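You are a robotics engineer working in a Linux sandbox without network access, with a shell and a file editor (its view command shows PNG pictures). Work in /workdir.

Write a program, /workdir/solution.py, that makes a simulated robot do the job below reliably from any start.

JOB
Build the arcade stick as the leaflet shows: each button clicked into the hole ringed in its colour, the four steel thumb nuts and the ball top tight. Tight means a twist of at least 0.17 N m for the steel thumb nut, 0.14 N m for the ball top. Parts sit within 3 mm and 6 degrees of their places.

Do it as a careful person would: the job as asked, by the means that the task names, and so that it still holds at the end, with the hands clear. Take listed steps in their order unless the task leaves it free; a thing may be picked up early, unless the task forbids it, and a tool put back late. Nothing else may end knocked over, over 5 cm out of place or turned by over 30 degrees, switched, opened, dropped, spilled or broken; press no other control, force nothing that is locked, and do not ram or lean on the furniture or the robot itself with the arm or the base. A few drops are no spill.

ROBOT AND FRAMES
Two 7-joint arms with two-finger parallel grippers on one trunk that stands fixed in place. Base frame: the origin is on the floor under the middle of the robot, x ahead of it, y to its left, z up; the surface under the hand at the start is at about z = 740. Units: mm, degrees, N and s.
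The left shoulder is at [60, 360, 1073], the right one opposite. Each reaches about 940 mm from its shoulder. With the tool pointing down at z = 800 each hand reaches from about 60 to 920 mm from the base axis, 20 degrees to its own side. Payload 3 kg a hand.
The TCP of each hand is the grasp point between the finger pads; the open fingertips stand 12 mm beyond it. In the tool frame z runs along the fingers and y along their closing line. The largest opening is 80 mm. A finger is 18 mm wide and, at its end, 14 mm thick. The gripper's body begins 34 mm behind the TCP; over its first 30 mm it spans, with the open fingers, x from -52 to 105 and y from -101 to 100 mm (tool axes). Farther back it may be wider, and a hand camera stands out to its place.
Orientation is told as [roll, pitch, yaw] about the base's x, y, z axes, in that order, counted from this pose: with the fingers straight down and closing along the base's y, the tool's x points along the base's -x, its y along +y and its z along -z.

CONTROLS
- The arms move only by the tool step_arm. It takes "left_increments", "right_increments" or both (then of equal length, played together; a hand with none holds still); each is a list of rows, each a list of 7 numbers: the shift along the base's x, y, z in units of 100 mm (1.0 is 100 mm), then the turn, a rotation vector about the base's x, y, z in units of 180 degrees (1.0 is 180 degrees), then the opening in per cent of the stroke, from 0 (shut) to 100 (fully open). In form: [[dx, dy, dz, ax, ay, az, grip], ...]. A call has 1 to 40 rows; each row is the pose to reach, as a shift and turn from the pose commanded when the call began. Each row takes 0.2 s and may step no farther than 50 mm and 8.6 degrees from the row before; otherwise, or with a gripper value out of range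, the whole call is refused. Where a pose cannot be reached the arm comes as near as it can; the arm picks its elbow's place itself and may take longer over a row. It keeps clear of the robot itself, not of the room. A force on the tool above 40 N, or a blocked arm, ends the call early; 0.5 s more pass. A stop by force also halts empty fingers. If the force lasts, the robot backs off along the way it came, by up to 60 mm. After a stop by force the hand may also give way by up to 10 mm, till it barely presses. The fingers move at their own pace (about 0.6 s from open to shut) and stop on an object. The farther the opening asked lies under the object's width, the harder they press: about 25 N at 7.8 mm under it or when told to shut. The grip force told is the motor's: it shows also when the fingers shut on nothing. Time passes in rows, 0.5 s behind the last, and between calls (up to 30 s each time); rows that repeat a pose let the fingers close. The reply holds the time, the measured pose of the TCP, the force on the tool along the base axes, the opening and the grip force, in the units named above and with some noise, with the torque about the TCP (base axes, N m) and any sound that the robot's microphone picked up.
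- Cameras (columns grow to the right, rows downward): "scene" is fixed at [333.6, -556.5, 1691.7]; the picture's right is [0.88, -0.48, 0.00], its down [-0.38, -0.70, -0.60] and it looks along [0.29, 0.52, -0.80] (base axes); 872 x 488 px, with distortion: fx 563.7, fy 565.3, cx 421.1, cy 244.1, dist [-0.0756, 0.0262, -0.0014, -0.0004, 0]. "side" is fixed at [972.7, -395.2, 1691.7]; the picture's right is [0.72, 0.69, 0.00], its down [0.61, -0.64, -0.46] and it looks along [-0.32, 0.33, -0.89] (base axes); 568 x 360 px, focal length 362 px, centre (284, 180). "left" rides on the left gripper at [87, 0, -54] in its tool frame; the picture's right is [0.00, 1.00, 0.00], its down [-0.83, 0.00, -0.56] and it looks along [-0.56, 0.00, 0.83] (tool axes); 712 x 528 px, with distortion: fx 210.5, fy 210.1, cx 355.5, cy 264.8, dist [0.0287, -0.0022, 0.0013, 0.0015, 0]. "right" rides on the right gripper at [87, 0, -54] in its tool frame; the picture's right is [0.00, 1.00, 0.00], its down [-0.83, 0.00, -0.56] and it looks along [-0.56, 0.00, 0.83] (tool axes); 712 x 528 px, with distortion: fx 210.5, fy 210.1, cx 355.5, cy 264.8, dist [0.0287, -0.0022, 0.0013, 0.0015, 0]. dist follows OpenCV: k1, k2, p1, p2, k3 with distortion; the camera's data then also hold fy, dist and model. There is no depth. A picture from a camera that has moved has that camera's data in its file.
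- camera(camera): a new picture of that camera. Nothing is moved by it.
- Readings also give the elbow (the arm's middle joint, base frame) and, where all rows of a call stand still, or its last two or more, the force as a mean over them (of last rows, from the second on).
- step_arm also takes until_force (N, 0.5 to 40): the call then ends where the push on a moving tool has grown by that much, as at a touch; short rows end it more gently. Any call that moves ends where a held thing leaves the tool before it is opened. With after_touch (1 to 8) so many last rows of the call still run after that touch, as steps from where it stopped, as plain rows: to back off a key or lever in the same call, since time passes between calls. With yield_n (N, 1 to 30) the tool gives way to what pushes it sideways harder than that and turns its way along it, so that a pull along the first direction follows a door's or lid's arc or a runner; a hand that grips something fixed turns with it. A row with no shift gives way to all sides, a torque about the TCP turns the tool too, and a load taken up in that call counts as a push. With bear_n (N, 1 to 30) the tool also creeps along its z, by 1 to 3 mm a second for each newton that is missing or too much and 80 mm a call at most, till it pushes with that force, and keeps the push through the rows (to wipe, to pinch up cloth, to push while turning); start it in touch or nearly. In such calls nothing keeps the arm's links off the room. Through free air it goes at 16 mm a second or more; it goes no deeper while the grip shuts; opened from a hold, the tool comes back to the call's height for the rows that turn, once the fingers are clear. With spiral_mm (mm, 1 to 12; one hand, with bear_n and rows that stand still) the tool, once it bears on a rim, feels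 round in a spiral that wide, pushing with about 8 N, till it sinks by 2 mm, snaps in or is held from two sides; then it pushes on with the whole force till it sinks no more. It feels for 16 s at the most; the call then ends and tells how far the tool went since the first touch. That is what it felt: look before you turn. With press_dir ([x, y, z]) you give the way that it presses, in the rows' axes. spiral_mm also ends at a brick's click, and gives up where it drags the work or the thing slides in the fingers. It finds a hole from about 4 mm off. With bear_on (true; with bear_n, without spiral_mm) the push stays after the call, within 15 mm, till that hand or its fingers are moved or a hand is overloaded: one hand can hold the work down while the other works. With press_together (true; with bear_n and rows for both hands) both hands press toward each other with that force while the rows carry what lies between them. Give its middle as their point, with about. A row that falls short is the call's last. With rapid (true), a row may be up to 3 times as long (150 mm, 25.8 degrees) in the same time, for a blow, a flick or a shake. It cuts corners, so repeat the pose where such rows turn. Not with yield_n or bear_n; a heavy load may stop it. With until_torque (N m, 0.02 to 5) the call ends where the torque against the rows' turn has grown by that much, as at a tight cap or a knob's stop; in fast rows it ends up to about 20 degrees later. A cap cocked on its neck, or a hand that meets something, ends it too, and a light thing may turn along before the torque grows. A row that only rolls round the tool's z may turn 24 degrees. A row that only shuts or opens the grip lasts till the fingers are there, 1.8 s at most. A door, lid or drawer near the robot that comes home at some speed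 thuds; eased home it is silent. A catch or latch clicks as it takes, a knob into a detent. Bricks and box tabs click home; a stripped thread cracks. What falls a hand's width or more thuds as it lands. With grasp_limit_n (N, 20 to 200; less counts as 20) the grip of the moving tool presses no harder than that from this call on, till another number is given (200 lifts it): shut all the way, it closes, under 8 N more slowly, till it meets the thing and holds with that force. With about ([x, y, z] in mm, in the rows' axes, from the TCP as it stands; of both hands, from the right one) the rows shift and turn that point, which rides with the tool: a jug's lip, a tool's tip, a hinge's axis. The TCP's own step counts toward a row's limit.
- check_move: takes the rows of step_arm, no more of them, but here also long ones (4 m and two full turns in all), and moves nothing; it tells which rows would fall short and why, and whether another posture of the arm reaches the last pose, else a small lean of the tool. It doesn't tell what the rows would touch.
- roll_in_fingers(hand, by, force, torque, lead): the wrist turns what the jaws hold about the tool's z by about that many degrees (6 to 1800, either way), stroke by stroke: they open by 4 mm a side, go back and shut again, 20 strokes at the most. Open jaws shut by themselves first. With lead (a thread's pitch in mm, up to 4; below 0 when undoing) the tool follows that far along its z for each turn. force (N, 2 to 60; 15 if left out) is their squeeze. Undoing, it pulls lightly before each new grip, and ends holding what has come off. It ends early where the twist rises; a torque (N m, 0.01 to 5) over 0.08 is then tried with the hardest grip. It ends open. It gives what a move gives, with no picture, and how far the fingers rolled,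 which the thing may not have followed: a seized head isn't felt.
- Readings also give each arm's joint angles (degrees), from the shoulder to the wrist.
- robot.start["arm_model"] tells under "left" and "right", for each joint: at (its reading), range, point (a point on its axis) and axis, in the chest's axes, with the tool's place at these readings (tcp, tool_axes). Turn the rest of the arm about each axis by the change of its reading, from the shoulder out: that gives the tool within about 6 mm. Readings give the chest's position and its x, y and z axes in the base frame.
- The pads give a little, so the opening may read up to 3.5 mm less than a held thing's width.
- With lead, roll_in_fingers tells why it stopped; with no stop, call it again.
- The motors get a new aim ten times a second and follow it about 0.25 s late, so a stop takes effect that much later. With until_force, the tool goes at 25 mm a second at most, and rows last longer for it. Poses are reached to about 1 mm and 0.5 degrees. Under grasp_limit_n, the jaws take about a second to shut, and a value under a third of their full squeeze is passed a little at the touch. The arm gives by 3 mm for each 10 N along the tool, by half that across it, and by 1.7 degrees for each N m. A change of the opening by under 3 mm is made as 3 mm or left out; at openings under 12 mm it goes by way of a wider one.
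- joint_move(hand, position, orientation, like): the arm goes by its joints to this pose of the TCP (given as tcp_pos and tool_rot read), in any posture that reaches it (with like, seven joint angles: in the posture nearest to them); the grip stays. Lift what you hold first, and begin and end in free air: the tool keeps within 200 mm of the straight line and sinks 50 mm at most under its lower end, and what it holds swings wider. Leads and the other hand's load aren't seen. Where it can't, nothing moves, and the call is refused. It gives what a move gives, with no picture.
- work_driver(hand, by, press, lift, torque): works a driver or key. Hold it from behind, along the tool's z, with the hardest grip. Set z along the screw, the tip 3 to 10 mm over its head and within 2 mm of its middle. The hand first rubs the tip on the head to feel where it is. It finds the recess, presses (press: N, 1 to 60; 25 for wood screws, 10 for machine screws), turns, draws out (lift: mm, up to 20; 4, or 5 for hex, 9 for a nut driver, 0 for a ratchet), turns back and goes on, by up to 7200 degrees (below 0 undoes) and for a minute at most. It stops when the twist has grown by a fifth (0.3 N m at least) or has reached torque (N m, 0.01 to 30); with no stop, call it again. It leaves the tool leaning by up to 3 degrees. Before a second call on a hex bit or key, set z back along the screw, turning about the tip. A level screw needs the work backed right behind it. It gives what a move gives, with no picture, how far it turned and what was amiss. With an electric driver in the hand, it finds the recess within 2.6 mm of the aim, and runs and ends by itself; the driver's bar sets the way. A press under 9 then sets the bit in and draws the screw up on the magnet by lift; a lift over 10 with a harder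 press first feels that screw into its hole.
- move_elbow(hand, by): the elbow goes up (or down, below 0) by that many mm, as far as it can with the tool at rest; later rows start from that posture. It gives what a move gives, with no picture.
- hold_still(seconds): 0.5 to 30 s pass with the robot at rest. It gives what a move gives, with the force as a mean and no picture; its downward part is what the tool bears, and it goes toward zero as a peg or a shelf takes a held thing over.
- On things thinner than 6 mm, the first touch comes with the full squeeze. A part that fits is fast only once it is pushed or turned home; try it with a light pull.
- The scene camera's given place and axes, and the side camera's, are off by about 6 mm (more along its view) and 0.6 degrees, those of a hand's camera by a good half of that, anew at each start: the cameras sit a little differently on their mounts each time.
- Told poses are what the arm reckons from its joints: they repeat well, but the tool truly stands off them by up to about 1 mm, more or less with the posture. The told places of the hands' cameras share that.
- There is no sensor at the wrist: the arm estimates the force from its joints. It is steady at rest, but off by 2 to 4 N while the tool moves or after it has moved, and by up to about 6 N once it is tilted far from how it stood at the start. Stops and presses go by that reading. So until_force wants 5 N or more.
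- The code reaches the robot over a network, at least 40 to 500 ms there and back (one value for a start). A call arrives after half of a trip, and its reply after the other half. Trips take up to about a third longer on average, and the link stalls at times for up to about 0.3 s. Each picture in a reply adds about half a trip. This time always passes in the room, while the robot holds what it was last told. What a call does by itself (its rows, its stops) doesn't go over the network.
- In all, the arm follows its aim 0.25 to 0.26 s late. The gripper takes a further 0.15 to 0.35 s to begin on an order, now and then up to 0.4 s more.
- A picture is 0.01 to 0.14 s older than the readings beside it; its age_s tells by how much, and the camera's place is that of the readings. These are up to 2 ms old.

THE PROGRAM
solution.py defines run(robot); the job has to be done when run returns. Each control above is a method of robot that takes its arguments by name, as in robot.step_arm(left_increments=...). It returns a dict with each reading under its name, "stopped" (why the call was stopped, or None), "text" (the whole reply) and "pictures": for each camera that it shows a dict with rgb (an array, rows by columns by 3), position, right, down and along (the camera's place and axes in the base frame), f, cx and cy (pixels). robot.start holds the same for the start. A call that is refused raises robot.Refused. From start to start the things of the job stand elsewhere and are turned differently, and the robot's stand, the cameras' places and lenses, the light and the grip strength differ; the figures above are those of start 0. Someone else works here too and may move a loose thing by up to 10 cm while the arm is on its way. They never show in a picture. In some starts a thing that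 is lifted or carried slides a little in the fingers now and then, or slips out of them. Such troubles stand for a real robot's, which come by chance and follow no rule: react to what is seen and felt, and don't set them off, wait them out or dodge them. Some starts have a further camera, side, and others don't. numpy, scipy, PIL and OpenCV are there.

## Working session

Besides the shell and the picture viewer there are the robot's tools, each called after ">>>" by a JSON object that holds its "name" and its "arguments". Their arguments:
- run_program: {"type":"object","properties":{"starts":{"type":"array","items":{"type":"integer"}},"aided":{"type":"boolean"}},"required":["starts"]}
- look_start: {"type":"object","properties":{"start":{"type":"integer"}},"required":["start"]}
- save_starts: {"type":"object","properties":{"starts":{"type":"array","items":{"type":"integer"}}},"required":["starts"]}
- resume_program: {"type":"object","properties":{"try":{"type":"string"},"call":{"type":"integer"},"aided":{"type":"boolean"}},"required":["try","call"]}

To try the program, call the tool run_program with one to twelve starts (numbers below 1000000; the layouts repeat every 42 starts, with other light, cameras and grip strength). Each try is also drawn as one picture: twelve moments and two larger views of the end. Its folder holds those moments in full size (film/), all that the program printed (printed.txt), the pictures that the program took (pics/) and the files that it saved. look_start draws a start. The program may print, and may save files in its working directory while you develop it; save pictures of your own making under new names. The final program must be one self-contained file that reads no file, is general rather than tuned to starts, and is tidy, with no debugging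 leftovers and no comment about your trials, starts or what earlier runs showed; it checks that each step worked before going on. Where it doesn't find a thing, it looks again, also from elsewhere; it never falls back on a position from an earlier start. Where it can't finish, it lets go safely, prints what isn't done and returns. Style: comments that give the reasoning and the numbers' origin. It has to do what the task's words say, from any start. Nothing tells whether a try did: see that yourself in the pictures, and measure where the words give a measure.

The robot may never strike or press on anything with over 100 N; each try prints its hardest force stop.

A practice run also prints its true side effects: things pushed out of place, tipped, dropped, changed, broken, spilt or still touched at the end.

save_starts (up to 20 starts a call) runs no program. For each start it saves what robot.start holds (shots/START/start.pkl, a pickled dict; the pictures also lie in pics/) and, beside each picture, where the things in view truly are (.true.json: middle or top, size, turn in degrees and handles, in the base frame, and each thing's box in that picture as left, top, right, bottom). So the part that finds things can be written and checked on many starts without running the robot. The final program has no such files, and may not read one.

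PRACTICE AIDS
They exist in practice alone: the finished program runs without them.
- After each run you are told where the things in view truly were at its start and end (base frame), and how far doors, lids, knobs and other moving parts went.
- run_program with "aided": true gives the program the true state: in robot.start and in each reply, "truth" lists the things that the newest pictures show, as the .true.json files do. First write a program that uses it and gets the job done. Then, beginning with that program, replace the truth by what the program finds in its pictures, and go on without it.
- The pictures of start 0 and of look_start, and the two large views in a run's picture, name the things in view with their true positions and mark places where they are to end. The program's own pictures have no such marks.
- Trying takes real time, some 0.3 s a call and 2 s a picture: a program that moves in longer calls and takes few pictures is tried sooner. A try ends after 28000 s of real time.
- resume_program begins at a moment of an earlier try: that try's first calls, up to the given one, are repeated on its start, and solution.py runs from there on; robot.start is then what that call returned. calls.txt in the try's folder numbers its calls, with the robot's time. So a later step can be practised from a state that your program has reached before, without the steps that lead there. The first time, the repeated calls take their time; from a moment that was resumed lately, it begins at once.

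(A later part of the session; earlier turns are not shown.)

>>> {"name": "run_program", "arguments": {"starts": [188,189,190,191,192,193,194,195,196,197,198,199]}}

```text
start 188: the program ran to its end; ended at 1547 s after 743 calls; force stops 0; side effects: none; picture: runs/096_start188/film.png
truly, at the start (base frame, mm): lever unit middle [811.0, 28.0, 780.0], turned -67.0 degrees; encoder board middle [786.0, -244.0, 750.0], turned 174.0 degrees; shaft sleeve middle [722.0, -496.0, 757.0], turned 49.0 degrees; dust washer middle [798.0, -207.0, 760.0], turned -89.0 degrees; control panel middle [587.0, 163.0, 768.0], turned -8.0 degrees; steel thumb nut middle [751.0, -346.0, 746.0], turned -164.0 degrees; steel thumb nut middle [653.0, -417.0, 746.0], turned 25.0 degrees; steel thumb nut middle [803.0, -411.0, 746.0], turned 9.0 degrees; steel thumb nut middle [579.0, -324.0, 746.0], turned 79.0 degrees; red arcade button middle [903.0, -473.0, 755.0], turned 105.0 degrees; yellow arcade button middle [804.0, -519.0, 755.0], turned -8.0 degrees; blue arcade button middle [513.0, -296.0, 755.0], turned -159.0 degrees; white arcade button middle [684.0, -289.0, 755.0], turned -77.0 degrees; blue arcade button middle [582.0, -392.0, 755.0], turned -5.0 degrees; white arcade button middle [816.0, -342.0, 755.0], turned -70.0 degrees; red arcade button middle [516.0, -210.0, 755.0], turned -48.0 degrees
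truly, at the end (base frame, mm): lever unit middle [639.0, -24.0, 786.0], turned -90.0 degrees; encoder board middle [637.0, -145.0, 760.0], turned -91.0 degrees; shaft sleeve middle [639.0, -24.0, 801.0], turned 96.0 degrees; dust washer middle [640.0, -24.0, 791.0], turned -61.0 degrees; control panel middle [642.0, -100.0, 788.0], turned -91.0 degrees; steel thumb nut middle [710.0, 11.0, 796.0], turned 43.0 degrees; steel thumb nut middle [576.0, 13.0, 796.0], turned -152.0 degrees; steel thumb nut middle [708.0, -213.0, 796.0], turned 159.0 degrees; steel thumb nut middle [574.0, -211.0, 796.0], turned 155.0 degrees; red arcade button middle [623.0, -158.0, 784.0], turned 178.0 degrees; yellow arcade button middle [617.0, -196.0, 784.0], turned 7.0 degrees; blue arcade button middle [661.0, -159.0, 784.0], turned -129.0 degrees; white arcade button middle [624.0, -120.0, 784.0], turned -34.0 degrees; blue arcade button middle [612.0, -82.0, 784.0], turned -36.0 degrees; white arcade button middle [655.0, -197.0, 784.0], turned 21.0 degrees; red arcade button middle [650.0, -82.0, 784.0], turned -38.0 degrees
The arcade stick is built.
calls 744 real 900 cpu 40

start 189: the program ran to its end; ended at 997 s after 301 calls; force stops 0; side effects: none; picture: runs/096_start189/film.png
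truly, at the start (base frame, mm): lever unit middle [726.0, 163.0, 780.0], turned -81.0 degrees; encoder board middle [762.0, 36.0, 761.0], turned -95.0 degrees; shaft sleeve middle [731.0, -234.0, 757.0], turned 122.0 degrees; dust washer middle [752.0, -75.0, 757.0], turned -95.0 degrees; control panel middle [553.0, 311.0, 768.0], turned -8.0 degrees; steel thumb nut middle [734.0, -423.0, 746.0], turned 30.0 degrees; steel thumb nut middle [480.0, 98.0, 746.0], turned 168.0 degrees; steel thumb nut middle [656.0, -256.0, 746.0], turned -76.0 degrees; steel thumb nut middle [708.0, -299.0, 746.0], turned -32.0 degrees; red arcade button middle [578.0, -431.0, 755.0], turned -111.0 degrees; yellow arcade button middle [642.0, -341.0, 755.0], turned 70.0 degrees; blue arcade button middle [458.0, -212.0, 755.0], turned -154.0 degrees; white arcade button middle [710.0, -182.0, 755.0], turned 149.0 degrees; blue arcade button middle [613.0, -195.0, 755.0], turned -53.0 degrees; white arcade button middle [788.0, -388.0, 755.0], turned 100.0 degrees; red arcade button middle [409.0, -119.0, 755.0], turned -164.0 degrees
truly, at the end (base frame, mm): lever unit middle [726.0, 163.0, 780.0], turned -81.0 degrees; encoder board middle [712.0, -28.0, 748.0], turned -102.0 degrees; shaft sleeve middle [731.0, -234.0, 757.0], turned 122.0 degrees; dust washer middle [756.0, -75.0, 757.0], turned -94.0 degrees; control panel middle [553.0, 311.0, 768.0], turned -8.0 degrees; steel thumb nut middle [734.0, -423.0, 746.0], turned 30.0 degrees; steel thumb nut middle [480.0, 98.0, 746.0], turned 168.0 degrees; steel thumb nut middle [656.0, -256.0, 746.0], turned -76.0 degrees; steel thumb nut middle [708.0, -299.0, 746.0], turned -32.0 degrees; red arcade button middle [578.0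, -431.0, 755.0], turned -111.0 degrees; yellow arcade button middle [642.0, -341.0, 755.0], turned 70.0 degrees; blue arcade button middle [458.0, -212.0, 755.0], turned -154.0 degrees; white arcade button middle [710.0, -182.0, 755.0], turned 149.0 degrees; blue arcade button middle [613.0, -195.0, 755.0], turned -53.0 degrees; white arcade button middle [788.0, -388.0, 755.0], turned 100.0 degrees; red arcade button middle [409.0, -119.0, 755.0], turned -164.0 degrees
board: the board has slipped out of the fingers
board: there is no way to grasp the board
board: there is no way to grasp the board
board: there is no way to grasp the board
board: there is no way to grasp the board
board: there is no way to grasp the board
board: there is no way to grasp the board
board: there is no way to grasp the board
board: there is no way to grasp the board
board: there is no way to grasp the board
board: there is no way to grasp the board
board: there is no way to grasp the board
Stopped: the board could not be set in.
Not done, still to be set in: 1 x panel, 1 x board, 1 x lever, 2 x red button, 2 x yellow button, 2 x blue button, 2 x white button, 2 x black button, 1 x ball top, 4 x thumb nut, 1 x sleeve, 1 x washer.
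calls 302 real 781 cpu 379

start 190: the program ran to its end; ended at 1611 s after 762 calls; force stops 1, the hardest at 40 N; side effects: none; picture: runs/096_start190/film.png
truly, at the start (base frame, mm): lever unit middle [724.0, 138.0, 780.0], turned 13.0 degrees; encoder board middle [750.0, -37.0, 761.0], turned -88.0 degrees; shaft sleeve middle [630.0, 176.0, 757.0], turned -129.0 degrees; dust washer middle [755.0, -148.0, 757.0], turned -88.0 degrees; control panel middle [661.0, 288.0, 768.0], turned 0.0 degrees; steel thumb nut middle [364.0, -219.0, 746.0], turned 142.0 degrees; steel thumb nut middle [517.0, -234.0, 746.0], turned -70.0 degrees; steel thumb nut middle [881.0, -343.0, 746.0], turned 44.0 degrees; steel thumb nut middle [507.0, -311.0, 746.0], turned -55.0 degrees; red arcade button middle [390.0, -133.0, 755.0], turned 105.0 degrees; yellow arcade button middle [468.0, -99.0, 755.0], turned -16.0 degrees; blue arcade button middle [806.0, -321.0, 755.0], turned -173.0 degrees; white arcade button middle [708.0, -419.0, 755.0], turned -104.0 degrees; blue arcade button middle [593.0, -218.0, 755.0], turned 48.0 degrees; white arcade button middle [455.0, 42.0, 755.0], turned -143.0 degrees; red arcade button middle [519.0, -382.0, 755.0], turned 173.0 degrees
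truly, at the end (base frame, mm): lever unit middle [591.0, 75.0, 786.0], turned 1.0 degrees; encoder board middle [589.0, -45.0, 760.0], turned -91.0 degrees; shaft sleeve middle [591.0, 75.0, 801.0], turned -74.0 degrees; dust washer middle [592.0, 75.0, 791.0], turned -136.0 degrees; control panel middle [594.0, -1.0, 788.0], turned -91.0 degrees; steel thumb nut middle [529.0, 112.0, 796.0], turned -62.0 degrees; steel thumb nut middle [663.0, 111.0, 796.0], turned 126.0 degrees; steel thumb nut middle [660.0, -113.0, 796.0], turned -120.0 degrees; steel thumb nut middle [526.0, -112.0, 796.0], turned 122.0 degrees; red arcade button middle [575.0, -59.0, 784.0], turned 75.0 degrees; yellow arcade button middle [614.0, -21.0, 784.0], turned -107.0 degrees; blue arcade button middle [613.0, -59.0, 784.0], turned -129.0 degrees; white arcade button middle [576.0, -21.0, 784.0], turned 0.0 degrees; blue arcade button middle [565.0, 17.0, 784.0], turned -14.0 degrees; white arcade button middle [607.0, -97.0, 784.0], turned -54.0 degrees; red arcade button middle [603.0, 17.0, 784.0], turned -172.0 degrees
thumb nut: the fingers read 0.0 mm on the thumb nut
The arcade stick is built.
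calls 763 real 924 cpu 54

start 191: the program ran to its end; ended at 2901 s after 2281 calls; force stops 0; side effects: none; picture: runs/096_start191/film.png
truly, at the start (base frame, mm): lever unit middle [735.0, 173.0, 780.0], turned -87.0 degrees; encoder board middle [740.0, 47.0, 761.0], turned -92.0 degrees; shaft sleeve middle [729.0, 240.0, 757.0], turned 139.0 degrees; dust washer middle [736.0, -64.0, 757.0], turned -92.0 degrees; control panel middle [542.0, 293.0, 768.0], turned -4.0 degrees; steel thumb nut middle [573.0, -305.0, 746.0], turned 152.0 degrees; steel thumb nut middle [753.0, -146.0, 746.0], turned 177.0 degrees; steel thumb nut middle [407.0, 28.0, 746.0], turned -40.0 degrees; steel thumb nut middle [641.0, -137.0, 746.0], turned 155.0 degrees; red arcade button middle [478.0, -114.0, 755.0], turned 168.0 degrees; yellow arcade button middle [622.0, -190.0, 755.0], turned 0.0 degrees; blue arcade button middle [545.0, -181.0, 755.0], turned -166.0 degrees; white arcade button middle [693.0, -357.0, 755.0], turned 32.0 degrees; blue arcade button middle [510.0, -314.0, 755.0], turned 161.0 degrees; white arcade button middle [755.0, -200.0, 755.0], turned 6.0 degrees; red arcade button middle [471.0, -243.0, 755.0], turned 82.0 degrees
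truly, at the end (base frame, mm): lever unit middle [592.0, 125.0, 786.0], turned -91.0 degrees; encoder board middle [589.0, 5.0, 760.0], turned -91.0 degrees; shaft sleeve middle [592.0, 126.0, 801.0], turned 54.0 degrees; dust washer middle [591.0, 124.0, 817.0], turned 125.0 degrees; control panel middle [595.0, 49.0, 788.0], turned -91.0 degrees; steel thumb nut middle [526.0, -61.0, 796.0], turned -68.0 degrees; steel thumb nut middle [660.0, -64.0, 796.0], turned -126.0 degrees; steel thumb nut middle [530.0, 163.0, 796.0], turned 36.0 degrees; steel thumb nut middle [664.0, 160.0, 796.0], turned -79.0 degrees; red arcade button middle [576.0, -9.0, 784.0], turned 17.0 degrees; yellow arcade button middle [615.0, 29.0, 784.0], turned 44.0 degrees; blue arcade button middle [566.0, 67.0, 784.0], turned 147.0 degrees; white arcade button middle [577.0, 29.0, 784.0], turned 136.0 degrees; blue arcade button middle [614.0, -9.0, 784.0], turned -154.0 degrees; white arcade button middle [608.0, -47.0, 784.0], turned 46.0 degrees; red arcade button middle [604.0, 67.0, 784.0], turned 80.0 degrees
washer: the washer does not go in
washer: the washer does not go in
washer: the washer has slipped out of the fingers
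washer: the washer has slipped out of the fingers
washer: the washer has slipped out of the fingers
washer: the washer has slipped out of the fingers
Stopped: no loose washer is to be seen.
Not done, still to be set in: 1 x ball top, 1 x washer.
calls 2282 real 1755 cpu 162

start 192: the program ran to its end; ended at 1611 s after 761 calls; force stops 0; side effects: none; picture: runs/096_start192/film.png
truly, at the start (base frame, mm): lever unit middle [751.0, 203.0, 780.0], turned -105.0 degrees; encoder board middle [733.0, 61.0, 759.0], turned 3.0 degrees; shaft sleeve middle [812.0, -287.0, 757.0], turned -105.0 degrees; dust washer middle [739.0, -62.0, 757.0], turned -87.0 degrees; control panel middle [635.0, 353.0, 768.0], turned -7.0 degrees; steel thumb nut middle [744.0, -333.0, 746.0], turned 84.0 degrees; steel thumb nut middle [780.0, -128.0, 746.0], turned 62.0 degrees; steel thumb nut middle [424.0, -78.0, 746.0], turned 158.0 degrees; steel thumb nut middle [655.0, -191.0, 746.0], turned -92.0 degrees; red arcade button middle [560.0, -151.0, 755.0], turned 93.0 degrees; yellow arcade button middle [498.0, -335.0, 755.0], turned 110.0 degrees; blue arcade button middle [587.0, -377.0, 755.0], turned 154.0 degrees; white arcade button middle [319.0, -166.0, 755.0], turned -119.0 degrees; blue arcade button middle [419.0, -197.0, 755.0], turned 40.0 degrees; white arcade button middle [714.0, -169.0, 755.0], turned 135.0 degrees; red arcade button middle [610.0, -157.0, 755.0], turned -90.0 degrees
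truly, at the end (base frame, mm): lever unit middle [591.0, 127.0, 786.0], turned -90.0 degrees; encoder board middle [587.0, 6.0, 760.0], turned -91.0 degrees; shaft sleeve middle [591.0, 127.0, 801.0], turned -70.0 degrees; dust washer middle [591.0, 127.0, 791.0], turned -136.0 degrees; control panel middle [593.0, 50.0, 788.0], turned -91.0 degrees; steel thumb nut middle [663.0, 161.0, 796.0], turned -127.0 degrees; steel thumb nut middle [658.0, -63.0, 796.0], turned -110.0 degrees; steel thumb nut middle [529.0, 164.0, 796.0], turned -136.0 degrees; steel thumb nut middle [524.0, -60.0, 796.0], turned -38.0 degrees; red arcade button middle [574.0, -8.0, 784.0], turned 62.0 degrees; yellow arcade button middle [613.0, 30.0, 784.0], turned 166.0 degrees; blue arcade button middle [564.0, 69.0, 784.0], turned 122.0 degrees; white arcade button middle [575.0, 30.0, 784.0], turned -44.0 degrees; blue arcade button middle [612.0, -8.0, 784.0], turned 69.0 degrees; white arcade button middle [605.0, -46.0, 784.0], turned 163.0 degrees; red arcade button middle [602.0, 68.0, 784.0], turned -47.0 degrees
yellow button: the fingers read 0.0 mm on the yellow button
The arcade stick is built.
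calls 762 real 903 cpu 43

start 193: the program ran to its end; ended at 2129 s after 916 calls; force stops 0; side effects: none; picture: runs/096_start193/film.png
truly, at the start (base frame, mm): lever unit middle [733.0, 105.0, 780.0], turned -83.0 degrees; encoder board middle [736.0, -7.0, 761.0], turned -89.0 degrees; shaft sleeve middle [792.0, 104.0, 757.0], turned -38.0 degrees; dust washer middle [738.0, -118.0, 757.0], turned -89.0 degrees; control panel middle [563.0, 267.0, 768.0], turned -13.0 degrees; steel thumb nut middle [740.0, -390.0, 746.0], turned -31.0 degrees; steel thumb nut middle [445.0, -33.0, 746.0], turned -67.0 degrees; steel thumb nut middle [620.0, -441.0, 746.0], turned 132.0 degrees; steel thumb nut middle [546.0, -434.0, 746.0], turned -25.0 degrees; red arcade button middle [563.0, -323.0, 755.0], turned -79.0 degrees; yellow arcade button middle [741.0, -200.0, 755.0], turned -74.0 degrees; blue arcade button middle [733.0, -295.0, 755.0], turned 179.0 degrees; white arcade button middle [910.0, -321.0, 755.0], turned -30.0 degrees; blue arcade button middle [536.0, -241.0, 755.0], turned -78.0 degrees; white arcade button middle [670.0, -308.0, 755.0], turned -48.0 degrees; red arcade button middle [514.0, -186.0, 755.0], turned 87.0 degrees
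truly, at the end (base frame, mm): lever unit middle [592.0, 78.0, 786.0], turned -90.0 degrees; encoder board middle [592.0, -43.0, 760.0], turned -90.0 degrees; shaft sleeve middle [593.0, 78.0, 801.0], turned -96.0 degrees; dust washer middle [593.0, 79.0, 791.0], turned -135.0 degrees; control panel middle [597.0, 3.0, 788.0], turned -90.0 degrees; steel thumb nut middle [663.0, -110.0, 796.0], turned -62.0 degrees; steel thumb nut middle [529.0, 114.0, 796.0], turned -25.0 degrees; steel thumb nut middle [663.0, 114.0, 796.0], turned -49.0 degrees; steel thumb nut middle [529.0, -110.0, 796.0], turned 116.0 degrees; red arcade button middle [605.0, 21.0, 784.0], turned -65.0 degrees; yellow arcade button middle [573.0, -93.0, 784.0], turned -30.0 degrees; blue arcade button middle [567.0, 21.0, 784.0], turned 150.0 degrees; white arcade button middle [611.0, -93.0, 784.0], turned 72.0 degrees; blue arcade button middle [617.0, -55.0, 784.0], turned -57.0 degrees; white arcade button middle [579.0, -17.0, 784.0], turned 57.0 degrees; red arcade button middle [579.0, -55.0, 784.0], turned 87.0 degrees
lever: the lever has slipped out of the fingers
thumb nut: the thumb nut has slipped out of the fingers
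yellow button: the yellow button has slipped out of the fingers
The arcade stick is built.
calls 917 real 1289 cpu 131

start 194: the program ran to its end; ended at 1505 s after 714 calls; force stops 0; side effects: none; picture: runs/096_start194/film.png
truly, at the start (base frame, mm): lever unit middle [740.0, 105.0, 780.0], turned -82.0 degrees; encoder board middle [753.0, -11.0, 761.0], turned -86.0 degrees; shaft sleeve middle [765.0, 193.0, 757.0], turned -89.0 degrees; dust washer middle [761.0, -122.0, 757.0], turned -86.0 degrees; control panel middle [588.0, 276.0, 768.0], turned -9.0 degrees; steel thumb nut middle [736.0, -259.0, 746.0], turned -136.0 degrees; steel thumb nut middle [604.0, -167.0, 746.0], turned 32.0 degrees; steel thumb nut middle [862.0, -294.0, 746.0], turned -175.0 degrees; steel thumb nut middle [782.0, -316.0, 746.0], turned -177.0 degrees; red arcade button middle [632.0, -244.0, 755.0], turned -41.0 degrees; yellow arcade button middle [579.0, -398.0, 755.0], turned -94.0 degrees; blue arcade button middle [447.0, -371.0, 755.0], turned 15.0 degrees; white arcade button middle [527.0, -177.0, 755.0], turned 146.0 degrees; blue arcade button middle [567.0, -248.0, 755.0], turned -91.0 degrees; white arcade button middle [429.0, -55.0, 755.0], turned -59.0 degrees; red arcade button middle [632.0, -336.0, 755.0], turned -67.0 degrees
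truly, at the end (base frame, mm): lever unit middle [589.0, 74.0, 786.0], turned -91.0 degrees; encoder board middle [586.0, -47.0, 760.0], turned -91.0 degrees; shaft sleeve middle [589.0, 74.0, 801.0], turned -132.0 degrees; dust washer middle [589.0, 74.0, 791.0], turned -28.0 degrees; control panel middle [591.0, -2.0, 788.0], turned -91.0 degrees; steel thumb nut middle [527.0, 111.0, 796.0], turned 22.0 degrees; steel thumb nut middle [522.0, -113.0, 796.0], turned 122.0 degrees; steel thumb nut middle [656.0, -116.0, 796.0], turned 20.0 degrees; steel thumb nut middle [661.0, 108.0, 796.0], turned -25.0 degrees; red arcade button middle [572.0, -60.0, 784.0], turned -58.0 degrees; yellow arcade button middle [610.0, -22.0, 784.0], turned -36.0 degrees; blue arcade button middle [561.0, 17.0, 784.0], turned -16.0 degrees; white arcade button middle [603.0, -98.0, 784.0], turned 160.0 degrees; blue arcade button middle [610.0, -60.0, 784.0], turned -48.0 degrees; white arcade button middle [572.0, -22.0, 784.0], turned 73.0 degrees; red arcade button middle [599.0, 16.0, 784.0], turned -54.0 degrees
The arcade stick is built.
calls 715 real 873 cpu 43

start 195: the program ran to its end; ended at 1539 s after 754 calls; force stops 0; side effects: none; picture: runs/096_start195/film.png
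truly, at the start (base frame, mm): lever unit middle [751.0, 107.0, 780.0], turned 136.0 degrees; encoder board middle [757.0, -194.0, 746.0], turned -68.0 degrees; shaft sleeve middle [756.0, -383.0, 757.0], turned 79.0 degrees; dust washer middle [734.0, -121.0, 757.0], turned -88.0 degrees; control panel middle [566.0, 305.0, 768.0], turned 14.0 degrees; steel thumb nut middle [581.0, -409.0, 746.0], turned -3.0 degrees; steel thumb nut middle [661.0, -241.0, 746.0], turned 62.0 degrees; steel thumb nut middle [883.0, -325.0, 746.0], turned -17.0 degrees; steel thumb nut middle [752.0, -304.0, 746.0], turned -125.0 degrees; red arcade button middle [518.0, -409.0, 755.0], turned 127.0 degrees; yellow arcade button middle [446.0, 31.0, 755.0], turned -168.0 degrees; blue arcade button middle [637.0, -416.0, 755.0], turned 49.0 degrees; white arcade button middle [411.0, -117.0, 755.0], turned 19.0 degrees; blue arcade button middle [442.0, -50.0, 755.0], turned 12.0 degrees; white arcade button middle [678.0, -303.0, 755.0], turned -154.0 degrees; red arcade button middle [628.0, -177.0, 755.0], turned -141.0 degrees
truly, at the end (base frame, mm): lever unit middle [591.0, 77.0, 786.0], turned 92.0 degrees; encoder board middle [589.0, -43.0, 760.0], turned -90.0 degrees; shaft sleeve middle [590.0, 78.0, 801.0], turned 111.0 degrees; dust washer middle [590.0, 78.0, 791.0], turned 44.0 degrees; control panel middle [594.0, 1.0, 788.0], turned -90.0 degrees; steel thumb nut middle [527.0, -111.0, 796.0], turned 156.0 degrees; steel thumb nut middle [662.0, 113.0, 796.0], turned -156.0 degrees; steel thumb nut middle [661.0, -111.0, 796.0], turned 169.0 degrees; steel thumb nut middle [528.0, 113.0, 796.0], turned 88.0 degrees; red arcade button middle [603.0, 19.0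, 784.0], turned 141.0 degrees; yellow arcade button middle [570.0, -95.0, 784.0], turned 72.0 degrees; blue arcade button middle [565.0, 19.0, 784.0], turned 19.0 degrees; white arcade button middle [608.0, -95.0, 784.0], turned 78.0 degrees; blue arcade button middle [614.0, -57.0, 784.0], turned 87.0 degrees; white arcade button middle [576.0, -19.0, 784.0], turned -49.0 degrees; red arcade button middle [576.0, -57.0, 784.0], turned 159.0 degrees
thumb nut: the fingers read 0.0 mm on the thumb nut
The arcade stick is built.
calls 755 real 915 cpu 61

start 196: the program ran to its end; ended at 1693 s after 669 calls; force stops 0; side effects: none; picture: runs/096_start196/film.png
truly, at the start (base frame, mm): lever unit middle [758.0, 215.0, 780.0], turned -96.0 degrees; encoder board middle [742.0, 134.0, 761.0], turned -2.0 degrees; shaft sleeve middle [882.0, -192.0, 757.0], turned 64.0 degrees; dust washer middle [754.0, 1.0, 757.0], turned -82.0 degrees; control panel middle [624.0, 411.0, 768.0], turned -4.0 degrees; steel thumb nut middle [656.0, -74.0, 746.0], turned 153.0 degrees; steel thumb nut middle [877.0, -240.0, 746.0], turned 19.0 degrees; steel thumb nut middle [594.0, -194.0, 746.0], turned -74.0 degrees; steel thumb nut middle [610.0, -89.0, 746.0], turned 14.0 degrees; red arcade button middle [475.0, -223.0, 755.0], turned 67.0 degrees; yellow arcade button middle [390.0, -43.0, 755.0], turned 20.0 degrees; blue arcade button middle [721.0, -253.0, 755.0], turned -77.0 degrees; white arcade button middle [655.0, -297.0, 755.0], turned 159.0 degrees; blue arcade button middle [409.0, 78.0, 755.0], turned 54.0 degrees; white arcade button middle [730.0, -108.0, 755.0], turned -57.0 degrees; red arcade button middle [660.0, -221.0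, 755.0], turned 156.0 degrees
truly, at the end (base frame, mm): lever unit middle [589.0, 175.0, 786.0], turned 180.0 degrees; shaft sleeve middle [590.0, 175.0, 801.0], turned 107.0 degrees; dust washer middle [590.0, 175.0, 791.0], turned -114.0 degrees; control panel middle [592.0, 99.0, 788.0], turned -91.0 degrees; steel thumb nut middle [524.0, -12.0, 796.0], turned -101.0 degrees; steel thumb nut middle [658.0, -14.0, 796.0], turned -133.0 degrees; steel thumb nut middle [527.0, 212.0, 796.0], turned 133.0 degrees; steel thumb nut middle [661.0, 210.0, 796.0], turned 142.0 degrees; red arcade button middle [573.0, 41.0, 784.0], turned 51.0 degrees; yellow arcade button middle [612.0, 79.0, 784.0], turned 94.0 degrees; blue arcade button middle [562.0, 117.0, 784.0], turned -124.0 degrees; white arcade button middle [574.0, 79.0, 784.0], turned -97.0 degrees; blue arcade button middle [611.0, 41.0, 784.0], turned 9.0 degrees; white arcade button middle [605.0, 3.0, 784.0], turned -73.0 degrees; red arcade button middle [600.0, 117.0, 784.0], turned 156.0 degrees; yellow arcade button middle [567.0, 3.0, 784.0], turned -29.0 degrees
The arcade stick is built.
calls 670 real 948 cpu 41

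start 197: the program ran to its end; ended at 1501 s after 737 calls; force stops 0; side effects: none; picture: runs/096_start197/film.png
truly, at the start (base frame, mm): lever unit middle [798.0, 161.0, 780.0], turned -68.0 degrees; encoder board middle [796.0, -115.0, 757.0], turned -159.0 degrees; shaft sleeve middle [785.0, -250.0, 757.0], turned 65.0 degrees; dust washer middle [800.0, -66.0, 757.0], turned -91.0 degrees; control panel middle [631.0, 311.0, 768.0], turned 0.0 degrees; steel thumb nut middle [773.0, -135.0, 746.0], turned -91.0 degrees; steel thumb nut middle [785.0, -208.0, 746.0], turned -133.0 degrees; steel thumb nut middle [803.0, -375.0, 746.0], turned 125.0 degrees; steel thumb nut middle [691.0, -120.0, 746.0], turned 179.0 degrees; red arcade button middle [563.0, -188.0, 755.0], turned 125.0 degrees; yellow arcade button middle [459.0, -27.0, 755.0], turned 115.0 degrees; blue arcade button middle [503.0, -123.0, 755.0], turned -3.0 degrees; white arcade button middle [440.0, 53.0, 755.0], turned 126.0 degrees; blue arcade button middle [592.0, -265.0, 755.0], turned 70.0 degrees; white arcade button middle [671.0, -237.0, 755.0], turned 14.0 degrees; red arcade button middle [672.0, -315.0, 755.0], turned -102.0 degrees
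truly, at the end (base frame, mm): lever unit middle [641.0, 125.0, 786.0], turned -91.0 degrees; encoder board middle [638.0, 4.0, 760.0], turned -91.0 degrees; shaft sleeve middle [640.0, 124.0, 801.0], turned 89.0 degrees; dust washer middle [640.0, 125.0, 791.0], turned -137.0 degrees; control panel middle [644.0, 49.0, 788.0], turned -91.0 degrees; steel thumb nut middle [709.0, -64.0, 796.0], turned -5.0 degrees; steel thumb nut middle [578.0, 162.0, 796.0], turned -9.0 degrees; steel thumb nut middle [575.0, -62.0, 796.0], turned -78.0 degrees; steel thumb nut middle [712.0, 160.0, 796.0], turned -40.0 degrees; red arcade button middle [652.0, 66.0, 784.0], turned 124.0 degrees; yellow arcade button middle [618.0, -47.0, 784.0], turned 114.0 degrees; blue arcade button middle [614.0, 67.0, 784.0], turned -64.0 degrees; white arcade button middle [625.0, 29.0, 784.0], turned -177.0 degrees; blue arcade button middle [662.0, -10.0, 784.0], turned 98.0 degrees; white arcade button middle [656.0, -48.0, 784.0], turned 57.0 degrees; red arcade button middle [624.0, -9.0, 784.0], turned -103.0 degrees
The arcade stick is built.
calls 738 real 849 cpu 45

start 198: the program ran to its end; ended at 1699 s after 822 calls; force stops 0; side effects: none; picture: runs/096_start198/film.png
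truly, at the start (base frame, mm): lever unit middle [759.0, 112.0, 780.0], turned -66.0 degrees; encoder board middle [762.0, -25.0, 759.0], turned 64.0 degrees; shaft sleeve middle [764.0, -306.0, 757.0], turned 149.0 degrees; dust washer middle [745.0, -111.0, 757.0], turned -90.0 degrees; control panel middle [565.0, 317.0, 768.0], turned -14.0 degrees; steel thumb nut middle [561.0, -349.0, 746.0], turned -158.0 degrees; steel thumb nut middle [689.0, -411.0, 746.0], turned 66.0 degrees; steel thumb nut middle [688.0, -288.0, 746.0], turned 108.0 degrees; steel thumb nut middle [739.0, -355.0, 746.0], turned -158.0 degrees; red arcade button middle [819.0, -325.0, 755.0], turned -178.0 degrees; yellow arcade button middle [596.0, -182.0, 755.0], turned 22.0 degrees; blue arcade button middle [521.0, -239.0, 755.0], turned -132.0 degrees; white arcade button middle [487.0, -346.0, 755.0], turned -89.0 degrees; blue arcade button middle [779.0, -253.0, 755.0], turned -122.0 degrees; white arcade button middle [431.0, -69.0, 755.0], turned 92.0 degrees; red arcade button middle [657.0, -213.0, 755.0], turned 55.0 degrees
truly, at the end (base frame, mm): lever unit middle [592.0, 75.0, 786.0], turned -89.0 degrees; encoder board middle [590.0, -46.0, 760.0], turned -91.0 degrees; shaft sleeve middle [593.0, 75.0, 801.0], turned -178.0 degrees; dust washer middle [593.0, 75.0, 791.0], turned -136.0 degrees; control panel middle [595.0, -1.0, 788.0], turned -91.0 degrees; steel thumb nut middle [661.0, -114.0, 796.0], turned -11.0 degrees; steel thumb nut middle [664.0, 110.0, 796.0], turned -113.0 degrees; steel thumb nut middle [527.0, -112.0, 796.0], turned -39.0 degrees; steel thumb nut middle [530.0, 112.0, 796.0], turned 19.0 degrees; red arcade button middle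 [577.0, -59.0, 784.0], turned -179.0 degrees; yellow arcade button middle [570.0, -97.0, 784.0], turned -25.0 degrees; blue arcade button middle [566.0, 17.0, 784.0], turned -178.0 degrees; white arcade button middle [577.0, -21.0, 784.0], turned 15.0 degrees; blue arcade button middle [615.0, -60.0, 784.0], turned -49.0 degrees; white arcade button middle [608.0, -98.0, 784.0], turned 108.0 degrees; red arcade button middle [604.0, 17.0, 784.0], turned 24.0 degrees
white button: the fingers read 0.0 mm on the white button
The arcade stick is built.
calls 823 real 1018 cpu 67

start 199: the program ran to its end; ended at 1988 s after 901 calls; force stops 0; side effects: none; picture: runs/096_start199/film.png
truly, at the start (base frame, mm): lever unit middle [740.0, 115.0, 780.0], turned -75.0 degrees; encoder board middle [752.0, -60.0, 759.0], turned -177.0 degrees; shaft sleeve middle [622.0, -387.0, 757.0], turned -153.0 degrees; dust washer middle [749.0, -159.0, 757.0], turned -83.0 degrees; control panel middle [619.0, 284.0, 768.0], turned 12.0 degrees; steel thumb nut middle [425.0, -107.0, 746.0], turned 173.0 degrees; steel thumb nut middle [421.0, 18.0, 746.0], turned -109.0 degrees; steel thumb nut middle [790.0, -367.0, 746.0], turned 145.0 degrees; steel thumb nut middle [869.0, -347.0, 746.0], turned 37.0 degrees; red arcade button middle [653.0, -174.0, 755.0], turned 102.0 degrees; yellow arcade button middle [439.0, -322.0, 755.0], turned -66.0 degrees; blue arcade button middle [614.0, -301.0, 755.0], turned -149.0 degrees; white arcade button middle [409.0, -252.0, 755.0], turned -180.0 degrees; blue arcade button middle [660.0, -234.0, 755.0], turned 10.0 degrees; white arcade button middle [466.0, -397.0, 755.0], turned 26.0 degrees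; red arcade button middle [540.0, -405.0, 755.0], turned -95.0 degrees
truly, at the end (base frame, mm): lever unit middle [589.0, 73.0, 786.0], turned -89.0 degrees; encoder board middle [587.0, -47.0, 760.0], turned -91.0 degrees; shaft sleeve middle [589.0, 73.0, 801.0], turned -111.0 degrees; dust washer middle [590.0, 73.0, 791.0], turned -135.0 degrees; control panel middle [592.0, -3.0, 788.0], turned -90.0 degrees; steel thumb nut middle [526.0, 110.0, 796.0], turned -120.0 degrees; steel thumb nut middle [660.0, 109.0, 796.0], turned -28.0 degrees; steel thumb nut middle [524.0, -114.0, 796.0], turned -96.0 degrees; steel thumb nut middle [658.0, -115.0, 796.0], turned 171.0 degrees; red arcade button middle [573.0, -60.0, 784.0], turned 56.0 degrees; yellow arcade button middle [567.0, -98.0, 784.0], turned -66.0 degrees; blue arcade button middle [611.0, -61.0, 784.0], turned -105.0 degrees; white arcade button middle [574.0, -22.0, 784.0], turned -90.0 degrees; blue arcade button middle [562.0, 16.0, 784.0], turned -36.0 degrees; white arcade button middle [605.0, -99.0, 784.0], turned 87.0 degrees; red arcade button middle [600.0, 15.0, 784.0], turned -80.0 degrees
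board: the board has slipped out of the fingers
thumb nut: the thumb nut has slipped out of the fingers
thumb nut: the thumb nut has slipped out of the fingers
thumb nut: the fingers read 0.0 mm on the thumb nut
black button: the black button has slipped out of the fingers
The arcade stick is built.
calls 902 real 1179 cpu 146
```

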